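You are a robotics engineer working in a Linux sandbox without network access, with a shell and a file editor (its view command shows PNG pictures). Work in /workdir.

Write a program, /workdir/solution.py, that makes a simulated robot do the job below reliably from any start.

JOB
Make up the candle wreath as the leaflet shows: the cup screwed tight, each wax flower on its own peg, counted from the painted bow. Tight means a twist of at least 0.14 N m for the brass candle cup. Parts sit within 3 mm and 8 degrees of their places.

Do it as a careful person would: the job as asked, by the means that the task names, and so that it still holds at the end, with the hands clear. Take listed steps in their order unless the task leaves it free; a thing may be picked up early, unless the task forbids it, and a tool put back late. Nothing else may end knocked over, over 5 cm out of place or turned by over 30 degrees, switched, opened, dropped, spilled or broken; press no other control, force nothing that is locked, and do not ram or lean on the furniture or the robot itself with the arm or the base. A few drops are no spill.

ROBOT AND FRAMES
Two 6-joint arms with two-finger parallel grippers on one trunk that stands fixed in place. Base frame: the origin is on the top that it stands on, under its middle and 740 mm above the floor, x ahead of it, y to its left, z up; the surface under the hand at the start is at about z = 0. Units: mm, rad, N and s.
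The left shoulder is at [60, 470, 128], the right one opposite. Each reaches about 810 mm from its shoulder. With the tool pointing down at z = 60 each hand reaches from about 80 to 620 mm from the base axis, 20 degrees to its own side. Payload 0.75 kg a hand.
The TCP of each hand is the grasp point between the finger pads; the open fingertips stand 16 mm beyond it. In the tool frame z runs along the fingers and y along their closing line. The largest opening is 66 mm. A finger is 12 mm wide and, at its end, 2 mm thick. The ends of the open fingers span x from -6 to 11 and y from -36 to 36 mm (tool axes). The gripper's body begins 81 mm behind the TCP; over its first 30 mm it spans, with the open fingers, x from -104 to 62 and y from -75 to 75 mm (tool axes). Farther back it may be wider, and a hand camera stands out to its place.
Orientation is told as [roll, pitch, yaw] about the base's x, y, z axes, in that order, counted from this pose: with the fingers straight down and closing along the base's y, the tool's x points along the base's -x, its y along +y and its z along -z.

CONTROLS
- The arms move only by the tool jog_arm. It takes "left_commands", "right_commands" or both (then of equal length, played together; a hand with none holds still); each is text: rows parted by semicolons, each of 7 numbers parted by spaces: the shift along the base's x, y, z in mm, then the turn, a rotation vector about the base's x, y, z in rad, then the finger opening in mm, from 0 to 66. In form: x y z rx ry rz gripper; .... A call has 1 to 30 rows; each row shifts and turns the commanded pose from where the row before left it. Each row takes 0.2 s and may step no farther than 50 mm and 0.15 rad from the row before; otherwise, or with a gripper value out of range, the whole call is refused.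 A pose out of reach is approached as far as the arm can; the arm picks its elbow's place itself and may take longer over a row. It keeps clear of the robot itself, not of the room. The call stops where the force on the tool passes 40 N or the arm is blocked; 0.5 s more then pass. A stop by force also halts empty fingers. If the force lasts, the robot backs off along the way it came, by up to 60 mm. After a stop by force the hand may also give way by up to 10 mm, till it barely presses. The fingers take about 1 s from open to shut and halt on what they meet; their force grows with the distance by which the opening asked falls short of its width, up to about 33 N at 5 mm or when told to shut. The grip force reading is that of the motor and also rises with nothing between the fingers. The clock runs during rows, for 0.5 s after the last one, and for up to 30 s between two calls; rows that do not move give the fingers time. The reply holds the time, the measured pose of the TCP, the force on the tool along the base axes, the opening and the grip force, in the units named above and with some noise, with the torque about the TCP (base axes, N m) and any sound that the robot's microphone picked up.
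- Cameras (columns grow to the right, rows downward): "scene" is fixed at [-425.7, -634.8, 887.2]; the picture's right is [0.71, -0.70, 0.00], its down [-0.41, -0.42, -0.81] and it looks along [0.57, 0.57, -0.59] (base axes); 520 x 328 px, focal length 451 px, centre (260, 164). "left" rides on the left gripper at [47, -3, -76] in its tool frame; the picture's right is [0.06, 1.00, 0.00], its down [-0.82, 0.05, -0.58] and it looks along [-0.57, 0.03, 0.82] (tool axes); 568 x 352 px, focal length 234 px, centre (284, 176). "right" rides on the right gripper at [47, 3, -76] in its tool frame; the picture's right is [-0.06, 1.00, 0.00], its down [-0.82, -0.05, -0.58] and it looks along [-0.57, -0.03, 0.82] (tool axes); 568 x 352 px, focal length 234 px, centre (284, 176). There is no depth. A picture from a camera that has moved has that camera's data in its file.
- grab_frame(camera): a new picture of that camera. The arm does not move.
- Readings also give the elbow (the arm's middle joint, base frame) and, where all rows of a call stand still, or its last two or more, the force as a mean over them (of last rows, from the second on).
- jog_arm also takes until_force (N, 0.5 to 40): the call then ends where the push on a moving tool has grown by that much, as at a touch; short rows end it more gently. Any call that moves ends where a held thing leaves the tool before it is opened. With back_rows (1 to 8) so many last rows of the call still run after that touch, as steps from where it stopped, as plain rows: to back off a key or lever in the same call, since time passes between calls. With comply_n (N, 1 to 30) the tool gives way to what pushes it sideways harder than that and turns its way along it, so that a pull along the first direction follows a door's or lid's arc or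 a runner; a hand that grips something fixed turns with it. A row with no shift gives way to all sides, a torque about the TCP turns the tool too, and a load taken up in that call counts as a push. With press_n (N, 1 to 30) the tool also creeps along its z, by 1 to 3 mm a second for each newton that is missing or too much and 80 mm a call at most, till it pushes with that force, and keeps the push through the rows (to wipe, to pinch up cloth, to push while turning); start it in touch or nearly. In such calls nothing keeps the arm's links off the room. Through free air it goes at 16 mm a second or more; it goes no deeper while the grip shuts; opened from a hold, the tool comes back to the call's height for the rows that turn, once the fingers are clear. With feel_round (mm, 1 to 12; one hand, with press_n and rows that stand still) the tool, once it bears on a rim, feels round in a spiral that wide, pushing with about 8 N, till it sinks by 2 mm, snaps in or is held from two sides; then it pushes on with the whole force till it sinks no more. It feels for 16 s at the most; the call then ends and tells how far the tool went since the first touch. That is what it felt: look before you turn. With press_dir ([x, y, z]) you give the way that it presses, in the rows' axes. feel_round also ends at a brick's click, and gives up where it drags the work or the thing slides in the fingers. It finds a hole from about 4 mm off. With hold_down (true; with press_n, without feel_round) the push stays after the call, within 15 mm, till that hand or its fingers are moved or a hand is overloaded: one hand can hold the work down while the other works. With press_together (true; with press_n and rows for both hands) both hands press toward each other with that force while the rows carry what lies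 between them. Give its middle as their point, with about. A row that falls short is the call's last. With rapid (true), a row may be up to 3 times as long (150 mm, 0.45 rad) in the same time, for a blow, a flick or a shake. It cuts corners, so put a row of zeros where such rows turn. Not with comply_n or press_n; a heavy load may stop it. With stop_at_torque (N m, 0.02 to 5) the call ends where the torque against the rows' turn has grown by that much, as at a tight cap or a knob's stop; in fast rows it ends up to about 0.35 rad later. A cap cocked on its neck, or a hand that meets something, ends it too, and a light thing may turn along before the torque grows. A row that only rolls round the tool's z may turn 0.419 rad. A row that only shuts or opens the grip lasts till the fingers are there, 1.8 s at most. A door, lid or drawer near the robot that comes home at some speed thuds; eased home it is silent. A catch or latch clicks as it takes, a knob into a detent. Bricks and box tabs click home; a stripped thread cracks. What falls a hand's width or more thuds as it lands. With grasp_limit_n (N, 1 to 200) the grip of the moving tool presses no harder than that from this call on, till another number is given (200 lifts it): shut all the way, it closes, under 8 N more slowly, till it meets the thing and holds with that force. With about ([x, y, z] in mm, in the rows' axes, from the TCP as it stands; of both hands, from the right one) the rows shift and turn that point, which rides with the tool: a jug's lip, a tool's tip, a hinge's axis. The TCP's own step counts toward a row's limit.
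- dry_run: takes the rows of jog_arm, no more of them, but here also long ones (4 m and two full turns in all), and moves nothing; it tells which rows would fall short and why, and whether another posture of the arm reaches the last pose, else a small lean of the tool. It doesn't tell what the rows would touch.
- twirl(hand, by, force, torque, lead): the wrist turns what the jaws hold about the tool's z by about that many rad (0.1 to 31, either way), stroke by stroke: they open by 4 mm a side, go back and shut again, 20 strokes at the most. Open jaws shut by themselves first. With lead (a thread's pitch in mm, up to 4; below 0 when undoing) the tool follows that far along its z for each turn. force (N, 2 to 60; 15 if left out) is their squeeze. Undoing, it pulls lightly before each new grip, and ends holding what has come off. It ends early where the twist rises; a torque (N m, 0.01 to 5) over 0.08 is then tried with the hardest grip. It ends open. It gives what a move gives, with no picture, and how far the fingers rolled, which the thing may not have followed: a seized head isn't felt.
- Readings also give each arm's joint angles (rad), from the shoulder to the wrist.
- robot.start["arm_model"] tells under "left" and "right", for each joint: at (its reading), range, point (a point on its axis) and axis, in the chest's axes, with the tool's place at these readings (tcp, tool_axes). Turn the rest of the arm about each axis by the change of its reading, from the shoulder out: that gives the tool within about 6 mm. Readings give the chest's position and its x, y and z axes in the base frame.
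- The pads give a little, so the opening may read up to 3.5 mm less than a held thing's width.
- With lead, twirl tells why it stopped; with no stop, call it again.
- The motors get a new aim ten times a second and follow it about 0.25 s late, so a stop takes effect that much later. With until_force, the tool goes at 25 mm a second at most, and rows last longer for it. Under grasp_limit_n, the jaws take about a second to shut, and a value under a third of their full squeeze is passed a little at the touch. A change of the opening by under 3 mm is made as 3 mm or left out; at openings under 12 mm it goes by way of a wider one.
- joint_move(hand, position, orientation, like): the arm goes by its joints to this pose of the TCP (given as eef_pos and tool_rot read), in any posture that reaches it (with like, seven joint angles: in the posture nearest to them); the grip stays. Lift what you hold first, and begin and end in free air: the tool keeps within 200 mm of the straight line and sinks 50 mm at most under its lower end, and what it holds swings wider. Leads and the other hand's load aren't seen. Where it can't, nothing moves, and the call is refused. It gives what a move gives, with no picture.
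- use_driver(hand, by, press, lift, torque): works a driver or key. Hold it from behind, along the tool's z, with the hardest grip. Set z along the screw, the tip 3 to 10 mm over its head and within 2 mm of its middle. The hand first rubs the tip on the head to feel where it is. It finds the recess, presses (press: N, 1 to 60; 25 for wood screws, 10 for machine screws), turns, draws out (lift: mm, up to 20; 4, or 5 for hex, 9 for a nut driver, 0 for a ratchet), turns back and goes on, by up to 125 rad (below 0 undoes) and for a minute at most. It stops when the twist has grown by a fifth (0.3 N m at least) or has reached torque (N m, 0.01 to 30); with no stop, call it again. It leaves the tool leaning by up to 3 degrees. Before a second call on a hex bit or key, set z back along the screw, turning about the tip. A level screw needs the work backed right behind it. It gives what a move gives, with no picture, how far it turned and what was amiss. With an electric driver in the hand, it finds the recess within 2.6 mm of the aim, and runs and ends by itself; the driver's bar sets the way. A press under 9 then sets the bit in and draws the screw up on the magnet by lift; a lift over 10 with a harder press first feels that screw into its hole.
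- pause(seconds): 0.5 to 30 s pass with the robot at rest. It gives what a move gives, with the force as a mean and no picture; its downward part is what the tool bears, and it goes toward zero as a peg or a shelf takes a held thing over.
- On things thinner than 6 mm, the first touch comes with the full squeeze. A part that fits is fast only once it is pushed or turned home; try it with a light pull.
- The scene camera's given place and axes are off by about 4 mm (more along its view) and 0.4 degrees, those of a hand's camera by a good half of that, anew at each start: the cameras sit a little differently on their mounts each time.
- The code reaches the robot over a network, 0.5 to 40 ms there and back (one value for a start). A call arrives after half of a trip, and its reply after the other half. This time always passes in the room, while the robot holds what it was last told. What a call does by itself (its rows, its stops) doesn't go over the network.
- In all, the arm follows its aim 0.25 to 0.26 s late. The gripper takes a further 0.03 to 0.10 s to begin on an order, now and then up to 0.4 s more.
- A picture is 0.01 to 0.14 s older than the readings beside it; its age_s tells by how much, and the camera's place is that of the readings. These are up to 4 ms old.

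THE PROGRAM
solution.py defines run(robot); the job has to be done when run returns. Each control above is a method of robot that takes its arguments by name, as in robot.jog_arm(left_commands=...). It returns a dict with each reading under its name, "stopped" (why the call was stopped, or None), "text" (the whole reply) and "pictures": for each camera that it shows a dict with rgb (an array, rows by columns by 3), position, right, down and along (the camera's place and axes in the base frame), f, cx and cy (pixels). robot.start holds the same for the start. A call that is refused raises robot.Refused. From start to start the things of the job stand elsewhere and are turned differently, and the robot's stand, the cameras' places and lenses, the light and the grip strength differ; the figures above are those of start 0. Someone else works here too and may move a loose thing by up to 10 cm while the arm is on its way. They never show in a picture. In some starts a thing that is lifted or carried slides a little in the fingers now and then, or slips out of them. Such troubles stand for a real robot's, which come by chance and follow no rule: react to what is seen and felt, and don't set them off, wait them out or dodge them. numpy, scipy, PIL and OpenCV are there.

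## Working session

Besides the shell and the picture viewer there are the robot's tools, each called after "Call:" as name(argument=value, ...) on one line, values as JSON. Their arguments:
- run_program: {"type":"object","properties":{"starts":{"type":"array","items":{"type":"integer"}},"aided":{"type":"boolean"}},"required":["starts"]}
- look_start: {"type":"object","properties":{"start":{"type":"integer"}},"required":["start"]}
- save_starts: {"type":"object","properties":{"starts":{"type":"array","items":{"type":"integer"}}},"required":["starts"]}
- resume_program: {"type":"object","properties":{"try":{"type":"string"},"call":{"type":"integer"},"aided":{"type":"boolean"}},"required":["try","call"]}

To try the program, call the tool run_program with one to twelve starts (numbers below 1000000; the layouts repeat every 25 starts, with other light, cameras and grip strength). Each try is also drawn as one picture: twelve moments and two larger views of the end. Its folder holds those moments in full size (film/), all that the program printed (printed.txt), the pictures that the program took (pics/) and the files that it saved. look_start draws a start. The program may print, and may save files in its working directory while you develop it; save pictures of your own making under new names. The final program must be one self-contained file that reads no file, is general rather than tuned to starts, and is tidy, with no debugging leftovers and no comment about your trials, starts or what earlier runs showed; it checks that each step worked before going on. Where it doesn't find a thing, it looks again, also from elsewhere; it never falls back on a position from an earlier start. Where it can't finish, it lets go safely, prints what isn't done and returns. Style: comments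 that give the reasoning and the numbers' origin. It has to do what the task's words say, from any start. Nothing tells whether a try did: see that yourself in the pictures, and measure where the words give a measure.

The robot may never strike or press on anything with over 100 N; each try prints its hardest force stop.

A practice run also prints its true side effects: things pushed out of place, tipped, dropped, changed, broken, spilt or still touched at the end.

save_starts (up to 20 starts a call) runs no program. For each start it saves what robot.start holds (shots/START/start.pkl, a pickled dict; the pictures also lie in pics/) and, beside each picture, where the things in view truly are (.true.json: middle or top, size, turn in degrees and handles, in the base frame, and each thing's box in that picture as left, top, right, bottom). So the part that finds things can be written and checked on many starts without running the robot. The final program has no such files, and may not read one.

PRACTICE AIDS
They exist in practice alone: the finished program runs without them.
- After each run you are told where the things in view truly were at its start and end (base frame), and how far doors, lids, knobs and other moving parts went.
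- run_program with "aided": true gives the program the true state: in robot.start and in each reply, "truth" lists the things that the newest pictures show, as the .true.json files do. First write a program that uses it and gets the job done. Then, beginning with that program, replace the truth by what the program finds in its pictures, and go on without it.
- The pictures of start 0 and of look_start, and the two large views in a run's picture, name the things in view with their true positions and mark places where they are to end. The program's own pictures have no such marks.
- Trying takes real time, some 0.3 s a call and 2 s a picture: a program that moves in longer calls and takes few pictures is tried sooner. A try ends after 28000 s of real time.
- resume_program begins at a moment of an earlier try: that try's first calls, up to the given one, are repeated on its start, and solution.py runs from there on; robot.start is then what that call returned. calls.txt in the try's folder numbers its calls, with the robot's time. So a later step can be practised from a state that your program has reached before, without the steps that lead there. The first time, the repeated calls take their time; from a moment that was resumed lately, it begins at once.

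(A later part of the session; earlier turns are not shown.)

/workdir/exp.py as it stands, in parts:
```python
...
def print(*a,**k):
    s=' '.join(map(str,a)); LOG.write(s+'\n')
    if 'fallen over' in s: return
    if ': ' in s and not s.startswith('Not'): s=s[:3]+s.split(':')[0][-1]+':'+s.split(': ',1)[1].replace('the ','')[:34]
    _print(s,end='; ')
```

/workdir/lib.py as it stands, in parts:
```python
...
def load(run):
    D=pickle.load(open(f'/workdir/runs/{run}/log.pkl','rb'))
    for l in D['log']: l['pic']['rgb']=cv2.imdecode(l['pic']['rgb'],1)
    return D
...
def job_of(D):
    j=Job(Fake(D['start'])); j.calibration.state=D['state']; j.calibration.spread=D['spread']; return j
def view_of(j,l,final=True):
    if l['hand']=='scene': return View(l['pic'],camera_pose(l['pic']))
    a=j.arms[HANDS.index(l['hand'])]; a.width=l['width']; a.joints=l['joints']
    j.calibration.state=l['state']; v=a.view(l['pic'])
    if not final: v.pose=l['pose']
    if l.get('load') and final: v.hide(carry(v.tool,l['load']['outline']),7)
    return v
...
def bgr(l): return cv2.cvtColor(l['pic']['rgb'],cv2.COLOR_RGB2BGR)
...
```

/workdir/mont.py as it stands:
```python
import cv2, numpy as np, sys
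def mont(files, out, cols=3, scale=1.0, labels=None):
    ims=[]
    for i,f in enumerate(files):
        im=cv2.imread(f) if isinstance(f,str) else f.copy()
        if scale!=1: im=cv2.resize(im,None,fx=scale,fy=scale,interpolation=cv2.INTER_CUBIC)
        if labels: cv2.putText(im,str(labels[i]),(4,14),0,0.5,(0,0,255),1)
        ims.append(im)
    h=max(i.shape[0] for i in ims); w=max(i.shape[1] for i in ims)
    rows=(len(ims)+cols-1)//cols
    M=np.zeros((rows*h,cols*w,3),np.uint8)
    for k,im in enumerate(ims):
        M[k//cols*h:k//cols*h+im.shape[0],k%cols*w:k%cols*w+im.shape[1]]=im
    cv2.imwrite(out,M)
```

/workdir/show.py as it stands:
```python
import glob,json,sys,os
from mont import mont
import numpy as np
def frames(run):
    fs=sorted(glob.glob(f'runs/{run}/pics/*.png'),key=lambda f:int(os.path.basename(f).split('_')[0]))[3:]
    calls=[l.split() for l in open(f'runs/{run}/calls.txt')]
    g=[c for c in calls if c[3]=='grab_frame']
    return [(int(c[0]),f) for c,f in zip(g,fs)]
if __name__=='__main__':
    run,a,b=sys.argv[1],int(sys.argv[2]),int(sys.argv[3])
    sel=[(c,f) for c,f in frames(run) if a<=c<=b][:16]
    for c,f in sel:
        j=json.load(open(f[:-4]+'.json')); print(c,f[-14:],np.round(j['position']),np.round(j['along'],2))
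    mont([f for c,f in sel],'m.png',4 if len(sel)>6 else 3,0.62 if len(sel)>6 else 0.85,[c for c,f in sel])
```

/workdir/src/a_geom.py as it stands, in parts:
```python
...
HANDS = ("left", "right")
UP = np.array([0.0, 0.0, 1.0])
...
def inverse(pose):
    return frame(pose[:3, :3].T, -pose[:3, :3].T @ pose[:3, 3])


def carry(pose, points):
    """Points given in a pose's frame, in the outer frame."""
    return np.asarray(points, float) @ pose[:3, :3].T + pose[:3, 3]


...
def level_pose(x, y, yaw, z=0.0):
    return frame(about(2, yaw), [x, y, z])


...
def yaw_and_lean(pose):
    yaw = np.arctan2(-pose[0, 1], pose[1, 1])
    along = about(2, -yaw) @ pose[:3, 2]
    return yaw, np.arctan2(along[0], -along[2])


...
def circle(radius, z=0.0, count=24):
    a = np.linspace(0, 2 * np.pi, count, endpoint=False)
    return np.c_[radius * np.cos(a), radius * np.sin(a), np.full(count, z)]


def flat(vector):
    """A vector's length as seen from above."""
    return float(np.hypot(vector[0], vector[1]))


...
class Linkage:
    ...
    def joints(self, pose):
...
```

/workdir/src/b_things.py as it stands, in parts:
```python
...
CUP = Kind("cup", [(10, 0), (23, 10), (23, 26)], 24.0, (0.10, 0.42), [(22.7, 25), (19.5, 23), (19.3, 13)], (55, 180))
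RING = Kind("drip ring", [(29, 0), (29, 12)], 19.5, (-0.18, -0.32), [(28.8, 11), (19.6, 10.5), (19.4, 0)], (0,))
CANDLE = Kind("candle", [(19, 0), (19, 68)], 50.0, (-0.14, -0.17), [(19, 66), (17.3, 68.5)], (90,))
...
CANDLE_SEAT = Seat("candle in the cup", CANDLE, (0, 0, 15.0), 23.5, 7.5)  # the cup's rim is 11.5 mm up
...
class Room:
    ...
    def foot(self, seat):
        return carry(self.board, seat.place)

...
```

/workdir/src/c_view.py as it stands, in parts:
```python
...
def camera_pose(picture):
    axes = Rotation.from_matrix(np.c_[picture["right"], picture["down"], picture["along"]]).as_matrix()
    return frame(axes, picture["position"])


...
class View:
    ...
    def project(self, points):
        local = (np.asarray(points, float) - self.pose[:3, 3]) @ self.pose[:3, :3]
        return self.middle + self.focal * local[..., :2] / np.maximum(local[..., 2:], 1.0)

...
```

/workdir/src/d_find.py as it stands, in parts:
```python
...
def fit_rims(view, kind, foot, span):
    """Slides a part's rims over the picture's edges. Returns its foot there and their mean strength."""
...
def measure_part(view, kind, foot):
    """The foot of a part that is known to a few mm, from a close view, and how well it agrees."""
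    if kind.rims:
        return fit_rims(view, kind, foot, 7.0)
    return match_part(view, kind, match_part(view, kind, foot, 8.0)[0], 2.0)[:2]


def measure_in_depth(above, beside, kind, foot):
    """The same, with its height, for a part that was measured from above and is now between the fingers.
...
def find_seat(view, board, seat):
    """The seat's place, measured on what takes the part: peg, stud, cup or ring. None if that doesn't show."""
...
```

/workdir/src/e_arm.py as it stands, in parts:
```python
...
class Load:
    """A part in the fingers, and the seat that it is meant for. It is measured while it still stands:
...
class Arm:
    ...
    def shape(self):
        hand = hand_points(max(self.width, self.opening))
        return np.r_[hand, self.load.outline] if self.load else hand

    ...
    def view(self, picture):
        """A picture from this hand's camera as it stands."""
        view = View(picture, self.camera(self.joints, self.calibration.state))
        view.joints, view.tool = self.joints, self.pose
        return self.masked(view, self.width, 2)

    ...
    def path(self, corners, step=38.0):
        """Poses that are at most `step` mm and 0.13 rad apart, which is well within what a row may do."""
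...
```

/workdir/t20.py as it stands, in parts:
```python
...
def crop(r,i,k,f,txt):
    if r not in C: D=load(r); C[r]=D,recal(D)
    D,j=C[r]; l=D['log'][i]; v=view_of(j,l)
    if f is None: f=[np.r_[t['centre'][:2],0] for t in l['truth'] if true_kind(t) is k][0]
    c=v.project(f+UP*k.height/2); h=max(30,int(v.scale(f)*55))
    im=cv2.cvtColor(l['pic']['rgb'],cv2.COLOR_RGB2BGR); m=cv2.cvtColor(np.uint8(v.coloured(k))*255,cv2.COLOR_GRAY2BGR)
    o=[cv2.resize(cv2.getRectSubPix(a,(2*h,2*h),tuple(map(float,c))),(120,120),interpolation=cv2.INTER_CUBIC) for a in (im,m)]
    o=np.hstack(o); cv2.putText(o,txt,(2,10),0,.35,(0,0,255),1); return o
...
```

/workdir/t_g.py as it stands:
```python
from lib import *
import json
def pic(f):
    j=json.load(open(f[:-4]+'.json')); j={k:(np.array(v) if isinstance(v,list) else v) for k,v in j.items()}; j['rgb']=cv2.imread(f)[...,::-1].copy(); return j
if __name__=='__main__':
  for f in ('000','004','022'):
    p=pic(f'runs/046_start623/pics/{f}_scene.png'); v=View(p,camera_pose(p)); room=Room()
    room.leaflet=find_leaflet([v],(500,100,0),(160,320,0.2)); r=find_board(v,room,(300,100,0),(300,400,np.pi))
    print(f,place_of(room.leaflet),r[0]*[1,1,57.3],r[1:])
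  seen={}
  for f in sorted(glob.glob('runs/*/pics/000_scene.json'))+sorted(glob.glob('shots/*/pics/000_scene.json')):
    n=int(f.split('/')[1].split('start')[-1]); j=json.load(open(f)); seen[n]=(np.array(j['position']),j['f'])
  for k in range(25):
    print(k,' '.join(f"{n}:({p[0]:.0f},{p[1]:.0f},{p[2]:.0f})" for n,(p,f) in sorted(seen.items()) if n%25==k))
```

```bash
cd /workdir; python3 - <<'E'
from show import *
fr=frames('054_start738')
prev=None
for c,f in fr:
    if c>755:
        j=json.load(open(f[:-4]+'.json')); print(c,os.path.basename(f)[-9:-4],np.round(j['position']).astype(int),end=' | ')
E
sed -n 757,1200p runs/054_start738/calls.txt | grep -v 'jog_arm$\|grab_frame$' | head -40
```

```text
758 right [260 -66 396] | 761 right [ 280 -210  409] | 763 right [253 -85 386] | 767 _left [271 464 396] | 769 _left [247 364 402] | 771 _left [453 407 386] | 773 _left [ 63 140 408] | 776 _left [368 461 397] | 778 _left [382 171 391] | 780 _left [196 501 202] | 782 _left [308 460 208] | 784 _left [389 443 208] | 786 _left [463 470 204] | 788 _left [380  -9 302] | 790 _left [504 426 402] | 793 _left [373 -17 303] | 795 _left [502 419 395] | 797 _left [258 515 408] | 800 _left [295 121 296] | 803 _left [377 -13 300] | 805 _left [304 503 402] | 807 _left [273 365 396] | 809 _left [ 72  42 395] | 811 _left [299 432 406] | 813 _left [219  72 397] | 816 _left [298 467 398] | 820 right [ 281 -208  396] | 822 right [ 234 -319  392] | 824 right [ 286 -252  390] | 826 right [ 575 -238  259] | 828 right [ 582 -404  189] | 830 right [ 584 -420  220] | 832 right [ 626 -345  213] | 834 right [398  16 301] | 837 right [360  48 304] | 840 right [259 -72 405] | 843 right [ 280 -212  404] | 845 right [253 -86 388] | 849 _left [273 435 400] | 851 _left [280 221 397] | 853 _left [274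 353 399] | 855 _left [457 405 388] | 857 _left [ 59 242 402] | 860 _left [384 171 386] | 864 _left [381 -13 291] | 867 _left [315 242 394] | 870 _left [271 434 406] | 872 _left [ 73  41 396] | 875 _left [469 593 392] | 879 right [ 218 -321  391] | 881 right [ 288 -249  387] | 883 right [ 384 -160  389] | 887 _left [301 466 392] | 890 _left [ 56 241 401] | 892 _left [456 408 384] | 895 _left [111  31 394] | 897 _left [268 401 402] | 899 _left [349 315 402] | 903 right [ 428 -266  333] | 905 right [ 289 -377  398] | 907 right [ 216 -161  392] | 909 right [259 -71 390] | 912 right [ 281 -207  401] | 914 right [253 -86 389] | 918 _left [272 434 399] | 920 _left [278 222 399] | 922 _left [276 353 400] | 924 _left [455 403 388] | 926 _left [ 57 245 406] | 929 _left [384 174 387] | 934 _left [380 -12 299] | 937 _left [313 240 396] | 940 _left [269 438 406] | 942 _left [ 74  43 396] | 945 _left [468 593 393] | 949 right [ 218 -321  388] | 951 right [ 283 -248  391] | 953 right [ 386 -162  389] | 957 _left [299 466 392] | 960 _left [ 56 242 402] | 962 _left [453 409 388] | 965 _left [114  30 392] | 967 _left [269 399 402] | 969 _left [348 314 401] | 973 right [ 431 -265  332] | 975 right [ 287 -378  399] | 977 right [ 216 -160  386] | 979 right [258 -68 390] | 982 right [ 283 -209  400] | 984 right [254 -85 390] | 988 _left [272 433 401] | 990 _left [280 221 399] | 992 _left [275 349 400] | 994 _left [457 408 385] | 996 _left [ 54 243 407] | 999 _left [386 172 389] | 1003 _left [384 -14 295] | 1006 _left [314 244 396] | 1009 _left [272 434 406] | 1011 _left [ 72  40 399] | 1014 _left [469 593 389] | 1018 right [ 216 -321  390] | 1020 right [ 288 -250  389] | 1022 right [ 385 -161  389] | 1026 _left [301 466 392] | 1029 _left [ 55 241 400] | 1031 _left [453 409 386] | 1034 _left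 [115  34 394] | 1036 _left [272 399 402] | 1038 _left [348 313 401] | 1042 right [ 431 -261  331] | 1044 right [ 288 -378  394] | 1046 right [ 217 -159  389] | 1048 right [258 -69 388] | 1051 right [ 280 -209  402] | 1053 right [252 -84 390] | 1057 _left [274 435 401] | 1059 _left [278 223 396] | 1061 _left [274 349 402] | 1063 _left [456 408 389] | 1065 _left [ 58 241 402] | 1068 _left [385 173 387] | 1072 _left [383 -15 299] | 1075 _left [314 243 392] | 1078 _left [271 435 403] | 1080 _left [ 77  45 398] | 1083 _left [466 593 393] | 1087 right [ 217 -321  387] | 1089 right [ 286 -251  389] | 1091 right [ 384 -158  391] | 1095 _left [299 467 393] | 1098 _left [ 56 240 401] | 1100 _left [455 408 385] | 1103 _left [114  32 394] | 1105 _left [269 399 402] | 1107 _left [346 315 401] | 1111 right [ 431 -262  332] | 1113 right [ 288 -377  393] | 1115 right [ 214 -165  392] | 1117 right [259 -67 392] | 1120 right [ 282 -205  399] | 1122 right [253 -86 390] | 1126 _left [273 435 401] | 1128 _left [277 223 396] | 1130 _left [274 350 403] | 1132 _left [456 407 388] | 1134 _left [ 57 244 401] | 1137 _left [385 172 388] | 1141 _left [382 -13 300] | 1144 _left [314 243 393] | 1147 _left [273 434 405] | 1149 _left [ 75  42 396] | 1152 _left [466 593 393] | 1156 right [ 216 -323  388] | 1158 right [ 291 -252  390] | 1160 right [ 383 -158  390] | 1164 _left [301 467 393] | 1167 _left [ 56 241 402] | 1169 _left [453 409 388] | 1172 _left [114  33 392] | 1174 _left [268 398 400] | 1176 _left [348 315 402] | 1180 right [ 434 -265  334] | 1182 right [ 288 -377  392] | 1184 right [ 216 -159  387] | 1186 right [259 -69 391] | 1189 right [ 284 -208  401] | 1191 right [253 -84 389] | 1195 _left [272 435 400] | 1197 _left [279 220 399] | 1199 _left [277 350 399] | 1201 _left [456 407 390] | 1203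 _left [ 56 241 406] | 1206 _left [387 171 383] | 765 1149.7 s joint_move
818 1265.6 s joint_move
847 1342.7 s joint_move
877 1419.4 s joint_move
885 1434.5 s joint_move
901 1476.1 s joint_move
916 1509.5 s joint_move
947 1588.5 s joint_move
955 1603.7 s joint_move
971 1645.3 s joint_move
986 1678.9 s joint_move
1016 1756.3 s joint_move
1024 1771.7 s joint_move
1040 1813.4 s joint_move
1055 1847.1 s joint_move
1085 1924.1 s joint_move
1093 1939.2 s joint_move
1109 1980.7 s joint_move
1124 2013.8 s joint_move
1154 2090.6 s joint_move
1162 2105.8 s joint_move
1178 2147.2 s joint_move
1193 2180.6 s joint_move
```

```bash
cd /workdir; python3 - <<'E'
from show import *
fr=dict(frames('054_start738'))
cs=[767,776,778,780,782,784,786,790,875]
mont([fr[c] for c in cs],'m.png',3,0.8,cs)
import pickle
for run in ('055_start738','055_start13'):
    L=pickle.load(open(f'runs/{run}/log.pkl','rb'))['log']
    out=[]
    for e in L:
        b=[t for t in e['truth'] or [] if 'board' in t['name']]; c=[t for t in e['truth'] or [] if 'cup' in t['name']]
        if b: out.append(f"{e['n']}:{b[0]['yaw']:.0f}")
    print(run,' '.join(out))
E
awk '/fetch cup/{p=1} /fetch drip/{p=0} p' runs/055_start738/log.txt | grep -v ' 3 asked' | cut -c1-170 | tail -52
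```

```text
055_start738 8:-9 8:-9 12:-9 14:-9 16:-9 18:-9 20:-9 25:-9 27:-9 29:-9 31:-9 33:-9 35:-9 39:-9 41:-9 43:-9 45:-9 47:-9 51:-9 53:-9 55:-9 73:-9 75:-9 78:-9 92:-10 107:-10 122:-21 133:-23 147:-32 166:-32 170:-32 172:-32 200:-32 202:-32 205:-32 220:-32 224:-32 226:-32 246:-32 248:-32 251:-32 252:-32 262:-32 265:-32
055_start13 3:-9 6:-9 8:-9 10:-9 12:-9 14:-9 19:-9 21:-9 23:-9 25:-9 27:-9 29:-9 33:-9 35:-9 37:-9 39:-9 41:-9 45:-9 47:-9 49:-9 67:-9 69:-9 72:-9 84:-10 96:-11 109:-11 123:-11 139:-20 157:-21 161:-21 163:-21 191:-21 193:-21 196:-21 211:-21 215:-21 217:-21 238:-21 240:-21 243:-21 244:-21 251:-21 254:-21
      j 3 - asked [ -8.2 -21.    6.7] got [ -7.4 -21.7  -1.1] z 77.2 dq [ -7 -62  89  -1 -22   0] F [3 8 0] w 66.0
      j 1 - asked [0. 0. 0.] got [-0.  -0.2 -0.1] z 23.7 dq [ 0  0  1  0 -1  0] F [ 1 -1  4] w 45.0
      j31 - asked [115.4 156.3  67.7] got [116.7 151.3  60.2] z 60.3 dq [  -62   571 -1182   -13   660 -2542] F [3 5 2] w 45.0
      j 3 - asked [30.4 15.9  2.8] got [30.2 14.1  2.7] z 62.9 dq [ -33  196 -380   -1  184  -32] F [ -9 -15  -5] w 45.0
      j18 6 asked [0. 0. 0.] got [ 0.6  1.  -1.6] z 45.7 dq [  -1  -17   38    3  -39 2595] F [ -9 -16   4] w 44.6
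      j18 6 asked [0. 0. 0.] got [-0.5  0.3 -1.9] z 43.8 dq [   1   -1    8    0   -8 2610] F [-11 -16   5] w 44.0
      j 1 - asked [0. 0. 0.] got [ 0.8  1.1 -3.2] z 40.5 dq [  0   2   7   0 -15   6] F [2 2 3] w 66.0
      j 3 - asked [ 0.8  0.5 33.1] got [-0.8 -2.8 19.4] z 59.9 dq [  8  -5 -55 -27  73  15] F [-4 -6 -4] w 66.0
      j42 - asked [ 0.7 -0.9 19.3] got [ 2.4  0.3 16.5] z 76.4 dq [   -1   -27    -4    -6     4 -5216] F [-3 -5 -3] w 66.0
      j 2 - asked [-2.5  1.6 -6. ] got [-1.6  1.3  1.2] z 77.6 dq [ 1 -1 -1  7  0  3] F [-4 -8 -2] w 66.0
      j 1 - asked [0. 0. 0.] got [-0.7 -0.2 -0.3] z 44.4 dq [ 3  1 -1 -6  3  0] F [ 6 10  3] w 45.0
      j18 6 asked [0. 0. 0.] got [ 2.4  2.2 -1.6] z 42.8 dq [   0  -17   37   -3  -50 2597] F [ 6  9 12] w 43.8
      j17 6 asked [0. 0. 0.] got [-0.6 -3.2 -0.8] z 42.0 dq [  -3   -2    7    4    9 2467] F [-3 -5 10] w 43.6
      j 1 - asked [0. 0. 0.] got [ 0.6  0.7 -4.3] z 37.7 dq [  0   5   5  -1 -12   9] F [-3 -5  1] w 65.6
      j 3 - asked [ 4.4  0.7 44.1] got [ 2.   0.7 37.8] z 75.5 dq [  -6   -3 -121   10  121   -7] F [ -7 -13  -3] w 65.6
      j41 - asked [-5.6  0.2  1.4] got [-3.7  0.  -9. ] z 66.6 dq [    8    37   -41    -6    38 -5069] F [ 9 17  0] w 65.6
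      j 2 - asked [ 3.3 -2.3  9.9] got [ 2.9 -1.7  7.3] z 73.9 dq [ -6 -22  17   1 -10  -1] F [ 4  7 -2] w 65.6
      j 1 - asked [0. 0. 0.] got [-0.4 -1.   0.8] z 45.3 dq [ 1  0 -3 -5  8  2] F [ 0  1 -1] w 44.6
      j18 6 asked [0. 0. 0.] got [ 2.5  2.2 -2. ] z 43.3 dq [  -1  -25   55   -1  -68 2595] F [-2 -4  8] w 44.6
      j18 6 asked [0. 0. 0.] got [-0.2 -1.5 -1.5] z 41.8 dq [  -1    2    2   -1    4 2612] F [ -8 -13   3] w 44.0
      j 1 - asked [0. 0. 0.] got [-0.2 -0.3 -3. ] z 38.8 dq [ 0  4  2 -1 -3  7] F [-4 -8  0] w 66.0
      j 3 - asked [ 2.7 -0.1 33.7] got [ 0.9 -0.4 26.6] z 65.4 dq [ -4  -2 -85   8  94   7] F [-5 -7 -2] w 66.0
      j42 - asked [-1.6  0.4 -0.4] got [0.3 1.3 4.7] z 70.1 dq [    4    48  -107    -9    86 -5219] F [0 0 2] w 66.0
      j 2 - asked [-2.   0.1  5.5] got [-1.1 -1.7 -7.6] z 62.5 dq [  2  -4  33  -7 -21   2] F [10 16  0] w 66.0
      j 1 - asked [0. 0. 0.] got [-0.5  0.5  0. ] z 45.9 dq [ 2 -1  2 -1 -3  2] F [10 17 -1] w 45.0
      j18 6 asked [0. 0. 0.] got [ 1.9  2.2 -2.1] z 43.8 dq [  -1  -26   57    1  -66 2597] F [ 5  8 12] w 44.8
      j17 6 asked [0. 0. 0.] got [-0.6 -4.  -1.8] z 41.9 dq [  -4   -2    9    5    9 2464] F [ -6 -10   8] w 44.8
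      j 1 - asked [0. 0. 0.] got [-1.1  1.8 -5.5] z 36.5 dq [ 4 10 -2 -1 -8  8] F [-5 -8  1] w 65.6
      j 3 - asked [ 0.9  0.8 33.6] got [ 1.9  0.8 30.9] z 67.4 dq [ -1  -6 -92  -3  94   3] F [ -8 -13  -3] w 65.6
      j41 - asked [-0.9  0.3 10.7] got [-3.2  0.2 -2.3] z 65.0 dq [    6    25   -39    -4    39 -5069] F [-2 -1 -4] w 65.6
      j 2 - asked [ 2.7 -2.5  7.9] got [ 3.4 -1.3  7.7] z 72.8 dq [ -6 -19  10   0  -8  -8] F [10 16  0] w 65.6
      j 1 - asked [0. 0. 0.] got [-1.7 -1.7 -1.2] z 43.6 dq [ 0 -3  9  3  3  0] F [-5 -7 -1] w 44.8
      j18 6 asked [0. 0. 0.] got [ 3.8  3.7 -1.6] z 42.0 dq [   0  -19   41   -7  -65 2598] F [1 2 9] w 44.8
      j18 6 asked [0. 0. 0.] got [ 1.3 -1.6 -0.7] z 41.3 dq [  -3    0    2    0    2 1076] F [ 5  6 12] w 44.2
      j18 6 asked [0. 0. 0.] got [-0.9 -1.5 -0.7] z 40.6 dq [  -1   -3    7    3    1 1079] F [ 4  4 13] w 44.0
   # 142 jog_arm 291.3 stopped in row 6 (right hand): the torque grew by the amount asked; the commanded pose is now the measured one ['stopped in row 6 (right hand): the
      j 6 6 asked [0. 0. 0.] got [-0.8 -0.1 -0.5] z 40.1 dq [  1   0   2   0   0 296] F [-5 -7 -1] w 43.6
      j 1 - asked [0. 0. 0.] got [-0.8  0.1  0.1] z 40.2 dq [  0   1  -1   3   3 -17] F [-2 -3 -1] w 65.6
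      j 3 - asked [ 1.8  0.3 37.1] got [ 1.7 -0.1 30.6] z 70.9 dq [ -2  -5 -92  -2  99   0] F [-4 -6 -4] w 65.6
      j28 - asked [-4.6  2.8  1.6] got [-3.   3.2  2.1] z 73.0 dq [   12   124  -244   -13   189 -3413] F [ 1  2 -1] w 65.6
      j 2 - asked [ 1.9 -2.6  1.2] got [ 0.7 -1.3 -4. ] z 69.0 dq [  -3  -83  173    1 -131  -20] F [11 18  1] w 65.6
      j 2 - asked [ 2.2  1.7 -1.7] got [ 1.4  2.2 12.8] z 81.8 dq [  0   0 -42   0  27   9] F [ -9 -15  -4] w 65.6
      j 1 - asked [0. 0. 0.] got [ 0.1 -0.  -0. ] z 43.5 dq [ 0  0 -1  0  0  0] F [3 6 0] w 45.0
      j 6 6 asked [0. 0. 0.] got [-0.1 -0.1 -0.2] z 43.2 dq [-1 -5 10  3 -8 -1] F [6 9 9] w 45.0
      j 4 6 asked [0. 0. 0.] got [-0.1  0.  -0. ] z 43.2 dq [  0  -6  11  -1 -10   1] F [ 6 10 10] w 45.0
      j 4 6 asked [0. 0. 0.] got [ 0.1  0.  -0.1] z 43.1 dq [ 0  0  0  0 -1 21] F [ 4  6 11] w 45.0
      j 4 6 asked [0. 0. 0.] got [0. 0. 0.] z 43.1 dq [ 0  0  0 -1  0 26] F [3 3 8] w 45.0
      j 4 6 asked [0. 0. 0.] got [-0.   0.1 -0. ] z 43.1 dq [ 0  0 -1  1  0 21] F [ 3  5 10] w 45.0
      j 4 6 asked [0. 0. 0.] got [0. 0. 0.] z 43.1 dq [ 1 -1  1 -2 -1 25] F [3 3 7] w 45.0
      j 4 6 asked [0. 0. 0.] got [-0. -0. -0.] z 43.1 dq [ 0  0 -1  0  0 26] F [2 3 8] w 45.0
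      j 1 - asked [0. 0. 0.] got [ 0.8  1.  -0.5] z 42.7 dq [-1 -1  3  2 -9 30] F [2 4 3] w 66.0
      j 7 - asked [   4.3 -122.6  136.5] got [   7.5 -120.7  127.7] z 170.3 dq [-144 -453  379    0  111   61] F [ 9 10  2] w 66.0
```

View /workdir/m.png

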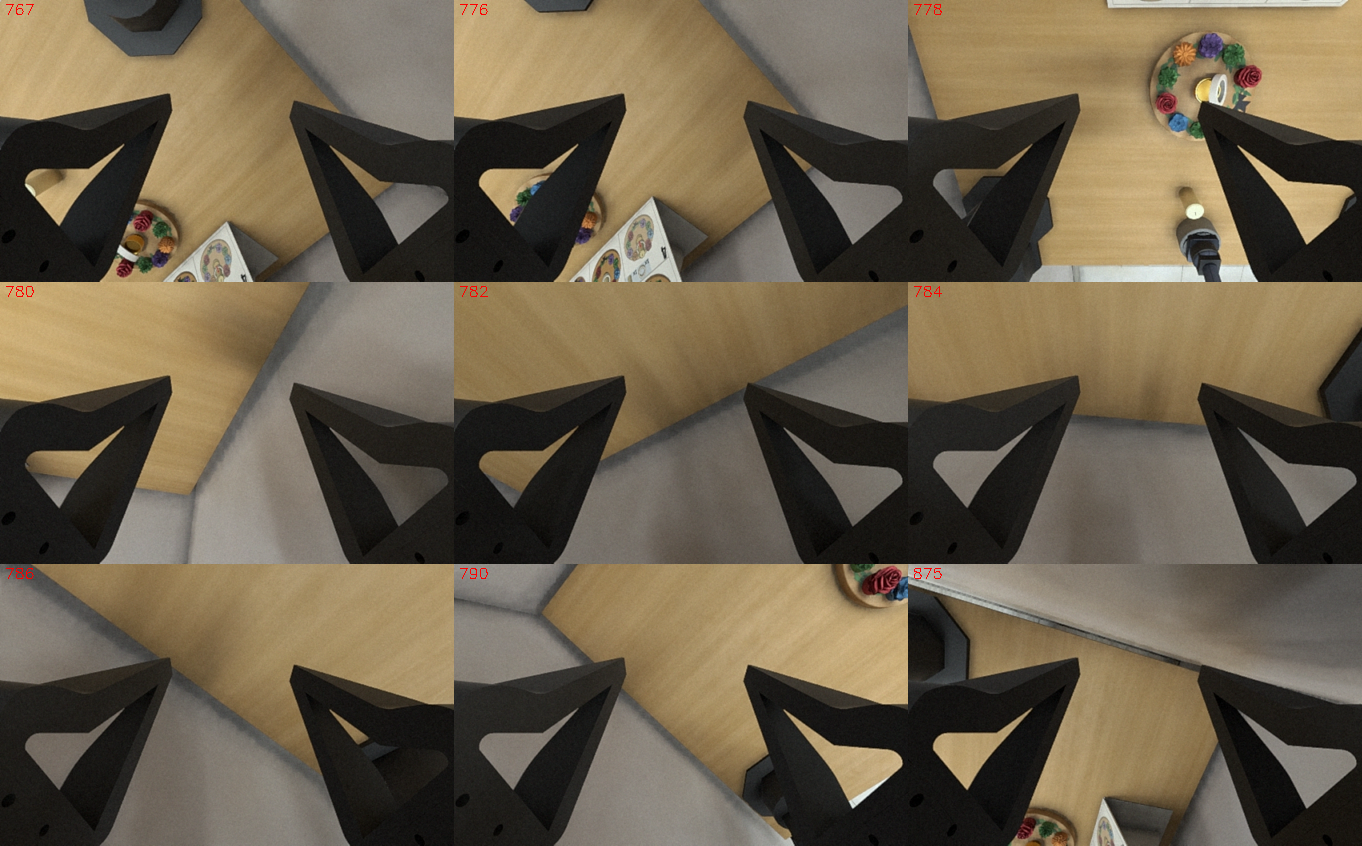

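```bash
cd /workdir; cat lib.py; cat src/c_view.py | sed -n 1,137p
```

```text
import glob,pickle,time,sys
exec(''.join(open(f).read() for f in sorted(glob.glob('/workdir/src/*.py'))))
from mont import mont
np.set_printoptions(precision=2,suppress=True,linewidth=190)
def true_leaflet(T):
    t=[t for t in T if 'leaflet' in t['name']]
    if not t: return None
    t=t[0]; P=level_pose(*t['centre'][:2],np.radians(t['yaw']+90)); return shifted(P,-96*P[:3,0])
def true_board(T):
    t=[t for t in T if 'board' in t['name']]
    return np.r_[t[0]['centre'][:2],np.radians(t[0]['yaw']-90)] if t else None
def load(run):
    D=pickle.load(open(f'/workdir/runs/{run}/log.pkl','rb'))
    for l in D['log']: l['pic']['rgb']=cv2.imdecode(l['pic']['rgb'],1)
    return D
def true_kind(t):
    for k in KINDS[::-1]:
        if t['name'].endswith(k.name): return k
class Fake:
    def __init__(s,start): s.start=start
def job_of(D):
    j=Job(Fake(D['start'])); j.calibration.state=D['state']; j.calibration.spread=D['spread']; return j
def view_of(j,l,final=True):
    if l['hand']=='scene': return View(l['pic'],camera_pose(l['pic']))
    a=j.arms[HANDS.index(l['hand'])]; a.width=l['width']; a.joints=l['joints']
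    j.calibration.state=l['state']; v=a.view(l['pic'])
    if not final: v.pose=l['pose']
    if l.get('load') and final: v.hide(carry(v.tool,l['load']['outline']),7)
    return v
import io,contextlib,os
def recal(D):
    """job with calibration against the true board"""
    j=job_of(D); old=D['state'].copy(); O=[]
    for l in D['log']:
        if l['tag'] in('calibrate','survey'):
            v=view_of(j,l); O.append((l,v,*find_pegs(v,level_pose(*old[24:],20),8)))
    c=j.calibration; c.__init__(); tb=true_board(D['log'][0]['truth']); c.state=old.copy(); c.state[24:]=tb; c.spread[24:,24:]=np.diag([.3,.3,.005])**2
    with contextlib.redirect_stdout(io.StringIO()):
        for l,v,n,px in O: c.learn(j.arms[HANDS.index(l['hand'])],v,n,px)
    j.room.board=level_pose(*tb,20)
    for l in D['log']:
        if true_leaflet(l['truth']) is not None: j.room.leaflet=true_leaflet(l['truth'])
    return j
def runs(pat): return [os.path.basename(r) for r in sorted(glob.glob('/workdir/runs/'+pat))]
def bgr(l): return cv2.cvtColor(l['pic']['rgb'],cv2.COLOR_RGB2BGR)
def pics(run,idx,out='v/a.png',cols=3,crop=None,scale=1):
    D=load(run); L=D['log']
    I=[bgr(L[i]) if crop is None else bgr(L[i])[crop[0]:crop[1],crop[2]:crop[3]] for i in idx]
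    mont(I,out,cols,scale,labels=[f"{i} {L[i]['tag']}" for i in idx])


# ------------------------------------------------------------------ pictures

def camera_pose(picture):
    axes = Rotation.from_matrix(np.c_[picture["right"], picture["down"], picture["along"]]).as_matrix()
    return frame(axes, picture["position"])


def blur(image, sigma):
    return cv2.GaussianBlur(np.asarray(image, np.float32), (0, 0), sigma)


def between(image, low, high):
    return (image > low) & (image < high)


class View:
    """A picture, where it was taken from, and its colours.

    Colours are log ratios less those of the table's wood in the same picture:
    red = ln(R/G), yellow = ln(G/B), light = ln(brightness). That cancels exposure
    and colour cast, and shadows change only `light`. Grey lies at about (-0.2, -0.4)."""

    def __init__(self, picture, pose):
        self.pose = pose
        self.focal = picture["f"]
        self.middle = np.array([picture["cx"], picture["cy"]]) - 0.5  # pixel centres at whole numbers
        rgb = blur(picture["rgb"], 0.6) + 8  # 8 keeps the grain of dark pixels in bounds
        red, yellow = np.log(rgb[..., 0] / rgb[..., 1]), np.log(rgb[..., 1] / rgb[..., 2])
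        light = np.log(rgb.mean(2))
        wood = between(red, 0.05, 0.45) & between(yellow, 0.25, 0.65) & (light > 4.3)  # under any cast
        if wood.sum() < 500:
            wood[:] = True
        self.red, self.yellow, self.light = (c - np.median(c[wood]) for c in (red, yellow, light))
        self.free = np.ones(light.shape, np.uint8)  # 0 where the hand or its load is in the way
        # A hand's view also has the joints' readings, the tool's pose, and `free` with the load left in.
        self.joints = self.tool = self.past_fingers = None

    def project(self, points):
        local = (np.asarray(points, float) - self.pose[:3, 3]) @ self.pose[:3, :3]
        return self.middle + self.focal * local[..., :2] / np.maximum(local[..., 2:], 1.0)

    def on_plane(self, pixels, z):
        """Where the rays through these pixels meet the level plane at height z."""
        pixels = np.asarray(pixels, float)
        rays = np.concatenate([(pixels - self.middle) / self.focal, np.ones_like(pixels[..., :1])], -1)
        rays = rays @ self.pose[:3, :3].T
        return self.pose[:3, 3] + rays * (z - self.pose[2, 3]) / np.minimum(rays[..., 2:], -1e-3)

    def scale(self, points):
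        """Pixels for each mm at these points."""
        return self.focal / np.maximum((points - self.pose[:3, 3]) @ self.pose[:3, 2], 1.0)

    def slant(self, points):
        """How far from straight down the camera sees these points, in rad."""
        x, y, z = (self.pose[:3, 3] - points).T
        return np.arctan2(np.hypot(x, y), z)

    def plain(self, points, slant=0.87):
        """Near and steep enough for a part to show its shape: 20 pixels across, within 50 degrees."""
        return (self.scale(points) > 0.5) & (self.slant(points) < slant)

    def sample(self, image, points):
        """The image at a list or a table of points in space; 0 outside the picture."""
        at = np.clip(self.project(points), -9, 9999).astype(np.float32).reshape(-1, np.shape(points)[-2], 2)
        values = cv2.remap(np.asarray(image, np.float32), at[..., 0], at[..., 1], cv2.INTER_LINEAR)
        return values.reshape(np.shape(points)[:-1])

    def share(self, points):
        """The share of these points that is in free view."""
        return self.sample(self.free, points).mean()

    def shape(self, points, margin=0):
        """Mask of the convex outline of the points, widened by `margin` pixels."""
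        mask = np.zeros_like(self.free)
        at = np.clip(self.project(points), -20000, 20000).astype(np.float32)
        cv2.fillConvexPoly(mask, np.round(cv2.convexHull(at) * 16).astype(np.int32), 1, shift=4)
        return cv2.dilate(mask, np.ones((2 * margin + 1,) * 2, np.uint8)) > 0

    def hide(self, points, margin):
        self.free[self.shape(points, margin)] = 0

    def wood(self):
        return np.hypot(self.red, self.yellow) < 0.17

    def green(self):
        return -self.red + 0.4 * self.yellow > 0.25

    def white(self):
        return between(self.red, -0.36, 0.05) & between(self.yellow, -0.55, -0.14) & (self.light > -0.4)

    def grey(self, lightest):
        return between(self.red, -0.4, 0.1) & between(self.yellow, -0.7, -0.1) & (self.light < lightest)

    def bow(self):
        return self.grey(-0.25)  # its sheen can make the dark paint nearly as light as wood

    def coloured(self, kind):
        """The pixels that have this kind's colour."""
        if kind in (RING, CANDLE):  # both are pale: about half of the way from wood to their colour, or more
            paler = 0.6 * self.red + 0.8 * self.yellow < 0.45 * kind.colour @ [0.6, 0.8]
            return paler & (self.light > -0.45) & (np.hypot(self.red + 0.15, self.yellow + 0.25) < 0.25)
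        if kind is CUP:  # brass mirrors the lamp
            return (self.nearest == KINDS.index(kind)) | (self.light > 0.1) & ~self.wood()
        return self.nearest == KINDS.index(kind)

    @cached_property
    def nearest(self):
        """For each pixel the nearest colour among the flowers', the cup's, wood and grey."""
        colours = [kind.colour for kind in FLOWERS + (CUP,)] + [(0, 0), (-0.2, -0.4)]
        return np.argmin([(self.red - red) ** 2 + (self.yellow - yellow) ** 2 for red, yellow in colours], axis=0)

    @cached_property
    def smooth(self):
        """1 where brightness changes less than it does among petals."""
        return np.float32(blur(np.hypot(*np.gradient(self.light)), 0.7) < 0.03)

    @cached_property
    def streaks(self):
        """How much darker thin lines are than what lies on both sides of them."""
        return cv2.morphologyEx(self.light, cv2.MORPH_BLACKHAT, np.ones((4, 4)))

    @cached_property
    def spots(self):
        """The same for spots of up to 13 pixels, blurred so that a near miss counts too."""
        return blur(cv2.morphologyEx(self.light, cv2.MORPH_BLACKHAT, np.ones((13, 13))), 2.5)

    @cached_property
    def edges(self):
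        """How much more brightness and colour change along each of four directions (k * 45 degrees)
        than across it. It is levelled off, so that faint edges count too."""
        slopes = [[cv2.Sobel(blur(channel, 0.6), cv2.CV_32F, dx, 1 - dx) for dx in (1, 0)]
                  for channel in (self.light, self.red, self.yellow)]
        along = [np.log1p(np.sqrt(sum((x * np.cos(a) + y * np.sin(a)) ** 2 for x, y in slopes)) / 0.3)
                 for a in np.arange(4) * np.pi / 4]
        return [np.float32(along[k] - along[k - 2] / 2) for k in range(4)]
```

```bash
cd /workdir; cat > rp.py <<'E'
from t_g import *
from show import frames
def vw(j,hand,f,width):
    p=pic(f); a=j.arms[HANDS.index(hand)]; a.reading=camera_pose(p)@inverse(a.mount); a.joints=a.link.joints(a.reading); a.width=width
    return a,a.view(p)
def draw(v,f,pts,crop,s=3):
    im=cv2.imread(f)[crop[0]:crop[1],crop[2]:crop[3]]; im=cv2.resize(im,None,fx=s,fy=s,interpolation=cv2.INTER_CUBIC)
    for P,col in pts:
        for x,y in (v.project(P)+0.5-[crop[2],crop[0]])*s: cv2.circle(im,(int(x),int(y)),1,col,-1)
    return im
if __name__=='__main__':
    D=load('055_start738'); j=job_of(D); fr=dict(frames('054_start738'))
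    a,above=vw(j,'right',fr[643],58); foot,ag=measure_part(above,CANDLE,np.array([274,-312,0.])); print('above',foot,ag)
    a,beside=vw(j,'right',fr[664],58); seen,ag=measure_in_depth(above,beside,CANDLE,foot); print('depth',seen,ag)
    h=foot[2]+0.6*(seen[2]-foot[2])
    a,held=vw(j,'right',fr[666],36.8); f2,ag=measure_part(held,CANDLE,seen); print('held',f2,ag)
    L=Load(CANDLE_SEAT,-0.15,held,np.r_[f2[:2],h]); print(L.foot,L.lean); a.load=L
    ims=[draw(held,fr[666],[(carry(held.tool,L.outline),(0,0,255))],(0,240,190,380))]
    a,v=vw(j,'right',fr[669],36.8); print('tool',v.tool[:3,3],yaw_and_lean(v.tool),a.joints)
    ft=find_seat(v,level_pose(360,23,0,20),CANDLE_SEAT); print('seat',ft,fit_rims(v,RING,np.array([360,23,46.5]),9.))
    ims.append(draw(v,fr[669],[(carry(v.tool,L.outline),(0,0,255))]+[(circle(r,z,48)+np.r_[ft[:2],46.5],(255,0,0)) for r,z in RING.rims],(0,240,190,380)))
    for l in D['log']:
        if l['n'] in (251,252): 
            j2=job_of(D); v=view_of(j2,l); cv2.imwrite('t.png',bgr(l)); ft=find_seat(v,level_pose(360,20,0,20),CANDLE_SEAT); print(l['n'],ft)
    ims.append(draw(v,'t.png',[(carry(v.tool,D['log'][-3]['load']['outline']),(0,0,255))]+[(circle(r,z,48)+np.r_[ft[:2],46.5],(255,0,0)) for r,z in RING.rims],(0,240,190,380)))
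    mont(ims,'m.png',3,0.85)
E
python3 rp.py
```

```text
above [ 271.88 -312.62    0.  ] 0.8685716986656189
depth [ 272.34 -312.56    1.  ] 0.859014630317688
held [ 272.03 -311.93    1.  ] 0.7913147807121277
[-7.2   0.79 49.46] -0.13550807024176878
tool [361.66  -9.42 132.94] (np.float64(-1.5758718433767323), np.float64(-0.12666748042415493)) [ 0.96  0.84 -0.85  0.13  1.44  2.61]
seat [360.75  24.75  35.  ] (array([360.75,  24.75,  46.5 ]), 1.620822548866272)
251 [359.5   18.25  35.  ]
252 [359.5   18.25  35.  ]
```

View /workdir/m.png

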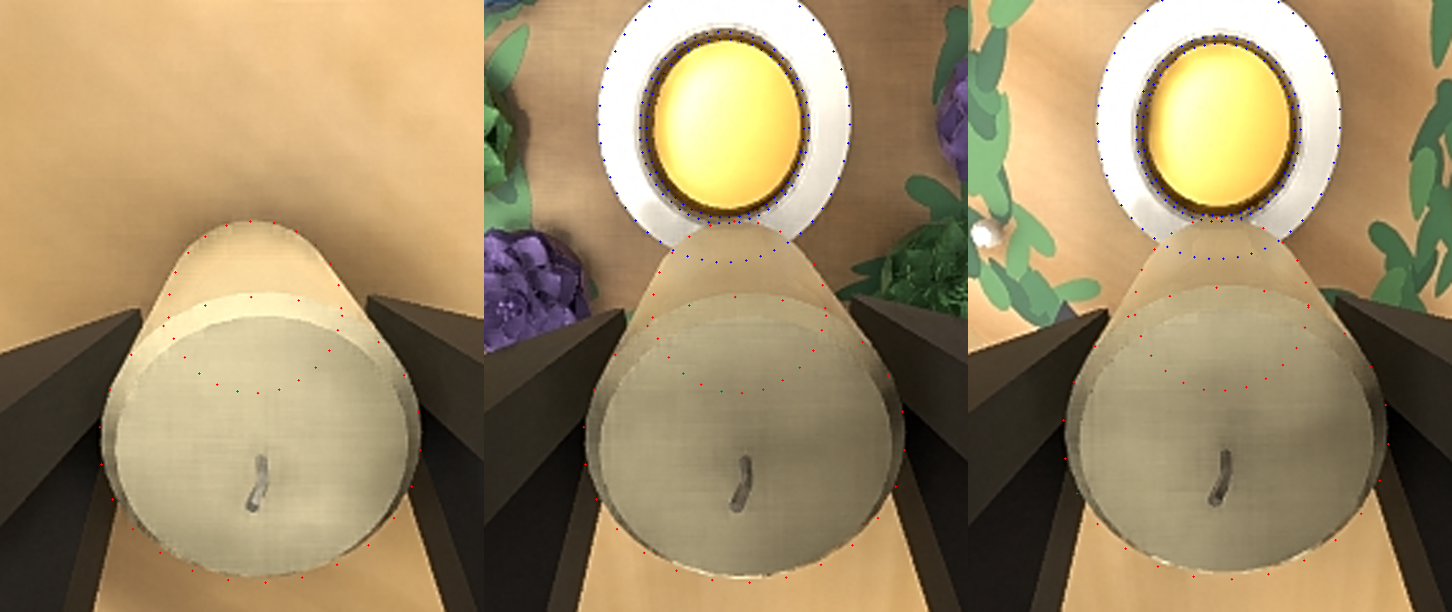

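```bash
cd /workdir; awk 'NR>=669 && NR<=724 {if(p) printf "%s:%d ", $1, ($2-p-0.5)/0.2+0.4; p=$2}' runs/054_start738/calls.txt; echo; python3 - <<'E'
from rp import *
D=load('055_start738'); j=job_of(D); fr=dict(frames('054_start738'))
for c,h in ((637,'left'),(622,'left')):
    a,v=vw(j,h,fr[c],66 if c==637 else 56)
    print(c,fit_rims(v,RING,np.array([360,24,46.5]),9.),fit_rims(v,CUP,np.array([360,24,20.]),9.))
for c in (669,724):
    a,v=vw(j,'right',fr[c],36.8); print(c,fit_rims(v,CUP,np.array([360,24,20.]),9.))
import glob
# how many calls each candle insertion took in the earlier runs
for r in sorted(glob.glob('runs/04[56]_*')+glob.glob('runs/054_*')):
    F=frames(os.path.basename(r)); print(os.path.basename(r)[9:],F[-1][0]-F[-2][0],end=' | ')
E
```

```text
670:3 671:4 672:3 673:1 674:1 675:6 676:6 677:6 678:6 679:2 680:6 681:6 682:2 683:6 684:6 685:6 686:2 687:6 688:6 689:2 690:6 691:6 692:6 693:2 694:6 695:6 696:2 697:6 698:6 699:2 700:6 701:6 702:2 703:6 704:6 705:2 706:6 707:6 708:2 709:6 710:6 711:2 712:6 713:6 714:2 715:6 716:6 717:2 718:6 719:6 720:2 721:6 722:6 723:8 724:-2 
637 (array([361.12,  25.5 ,  46.5 ]), 1.6293948888778687) (array([360.25,  26.88,  20.  ]), 1.366268515586853)
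622 (array([362.69,  27.31,  46.5 ]), 1.0970628261566162) (array([360.25,  25.56,  20.  ]), 1.3548476696014404)
669 (array([361.31,  26.19,  20.  ]), 1.3433350324630737)
724 (array([361.12,  25.56,  20.  ]), 1.12998628616333)
600 19 | 601 14 | 602 23 | 603 18 | 604 16 | 605 2 | 606 17 | 607 14 | 608 19 | 609 2 | 610 16 | 611 2 | 612 10 | 613 9 | 614 18 | 615 2 | 616 16 | 617 19 | 618 17 | 619 3 | 620 17 | 621 18 | 622 18 | 623 2 | 702 24 | 708 22 | 735 18 | 737 11 | 738 3 | 746 14 | 748 13 | 750 16 | 762 12 | 777 23 | 781 3 | 788 14 | 
```

```bash
cd /workdir; python3 - <<'E'
from show import *
import glob
for r in sorted(glob.glob('runs/04[56]_*')+glob.glob('runs/054_*')):
    run=os.path.basename(r); F=frames(run); T={int(l.split()[0]):float(l.split()[1]) for l in open(r+'/calls.txt')}
    k=len(F)-1
    while F[k][0]-F[k-1][0]<7: k-=1
    print(run[9:],''.join(str(min(9,int((T[c]-T[c-1]-0.5)/0.2+0.4))) for c in range(F[k-1][0]+1,F[k][0])),end=' | ')
E
ls runs/*/log.pkl | wc -l; ls runs/*/log.pkl | cut -d/ -f2 | cut -d_ -f1 | uniq -c | tr '\n' ' '
```

```text
600 344444221111666666 | 601 3443111666699 | 602 4454444442111166666627 | 603 34444432116666646 | 604 344411111666629 | 605 34411666629 | 606 3444311111666626 | 607 4444431666628 | 608 344444441111666626 | 609 444311166669 | 610 344431111666646 | 611 4441166666 | 612 544466627 | 613 44466626 | 614 34444444211666666 | 615 441166629 | 616 444421116666299 | 617 444441166666266627 | 618 3444311116666627 | 619 344411166637 | 620 4444421111666626 | 621 32444431111666669 | 622 44444422116666628 | 125
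      1 004       3 005       1 006       1 007       2 008       1 009       1 010       2 011      12 012       1 013       1 014       1 015       1 016       1 017       2 018       1 019       1 020       1 021       1 022       4 023       4 024       6 026       5 027       6 028       4 029       3 030       3 031       4 032       3 033      10 034      12 035       2 036       4 037       3 038       2 042       4 043       4 044       4 048       1 049       2 055 Traceback (most recent call last):
  File "<stdin>", line 6, in <module>
IndexError: list index out of range
```

```bash
cd /workdir; cat > t_floor.py <<'E'
from lib import *
import pickle
S=[]
for r in sorted(glob.glob('runs/*/log.pkl')):
    run=r.split('/')[1]
    if int(run[:3])<12: continue
    try: D=pickle.load(open(r,'rb'))
    except Exception as e: continue
    if len(D['state'])!=27: continue
    got=0
    for l in D['log']:
        if not(l.get('load') and l['load']['kind']=='candle' and l.get('truth')): continue
        T={k:[t for t in l['truth'] if t['name'].endswith(k)] for k in ('ring','cup','candle')}
        if not all(T.values()): continue
        ring,cup,cand=(T[k][0] for k in ('ring','cup','candle'))
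        if flat(np.array(ring['centre'])-cup['centre'])>7 or abs(ring['centre'][2]-52)>1.5 or not 70<cand['foot_top_z'][0]<115 or flat(l['pose'][:3,3]-cup['centre'])>110: continue
        l['pic']['rgb']=cv2.imdecode(l['pic']['rgb'],1)
        S.append((run,dict(start=D['start'],state=D['state'],spread=D['spread']),l,ring,cup,cand)); got+=1
        if got>1: break
pickle.dump(S,open('floor.pkl','wb')); print(len(S))
E
time python3 t_floor.py; cat > t_floor2.py <<'E'
from lib import *
S=pickle.load(open('floor.pkl','rb')); ims=[];lab=[]
for run,D,l,ring,cup,cand in S:
    j=job_of(D); v=view_of(j,l); v.pose=l['pose']
    R,s=fit_rims(v,RING,l['board'][:3,3]+UP*26.5,9.)
    x,y=v.project(R+UP*5); x,y=int(x),int(y)
    im=cv2.copyMakeBorder(bgr(l),60,60,60,60,0)[max(0,y+5):y+115,x+5:x+115]
    if im.shape[:2]==(110,110): ims.append(im); lab.append(run[:3]+run[9:])
mont(ims[:60],'m.png',10,1.3,lab)
E
python3 t_floor2.py
```

```text
60
real	0m8.739s
user	0m1.467s
sys	0m1.773s
```

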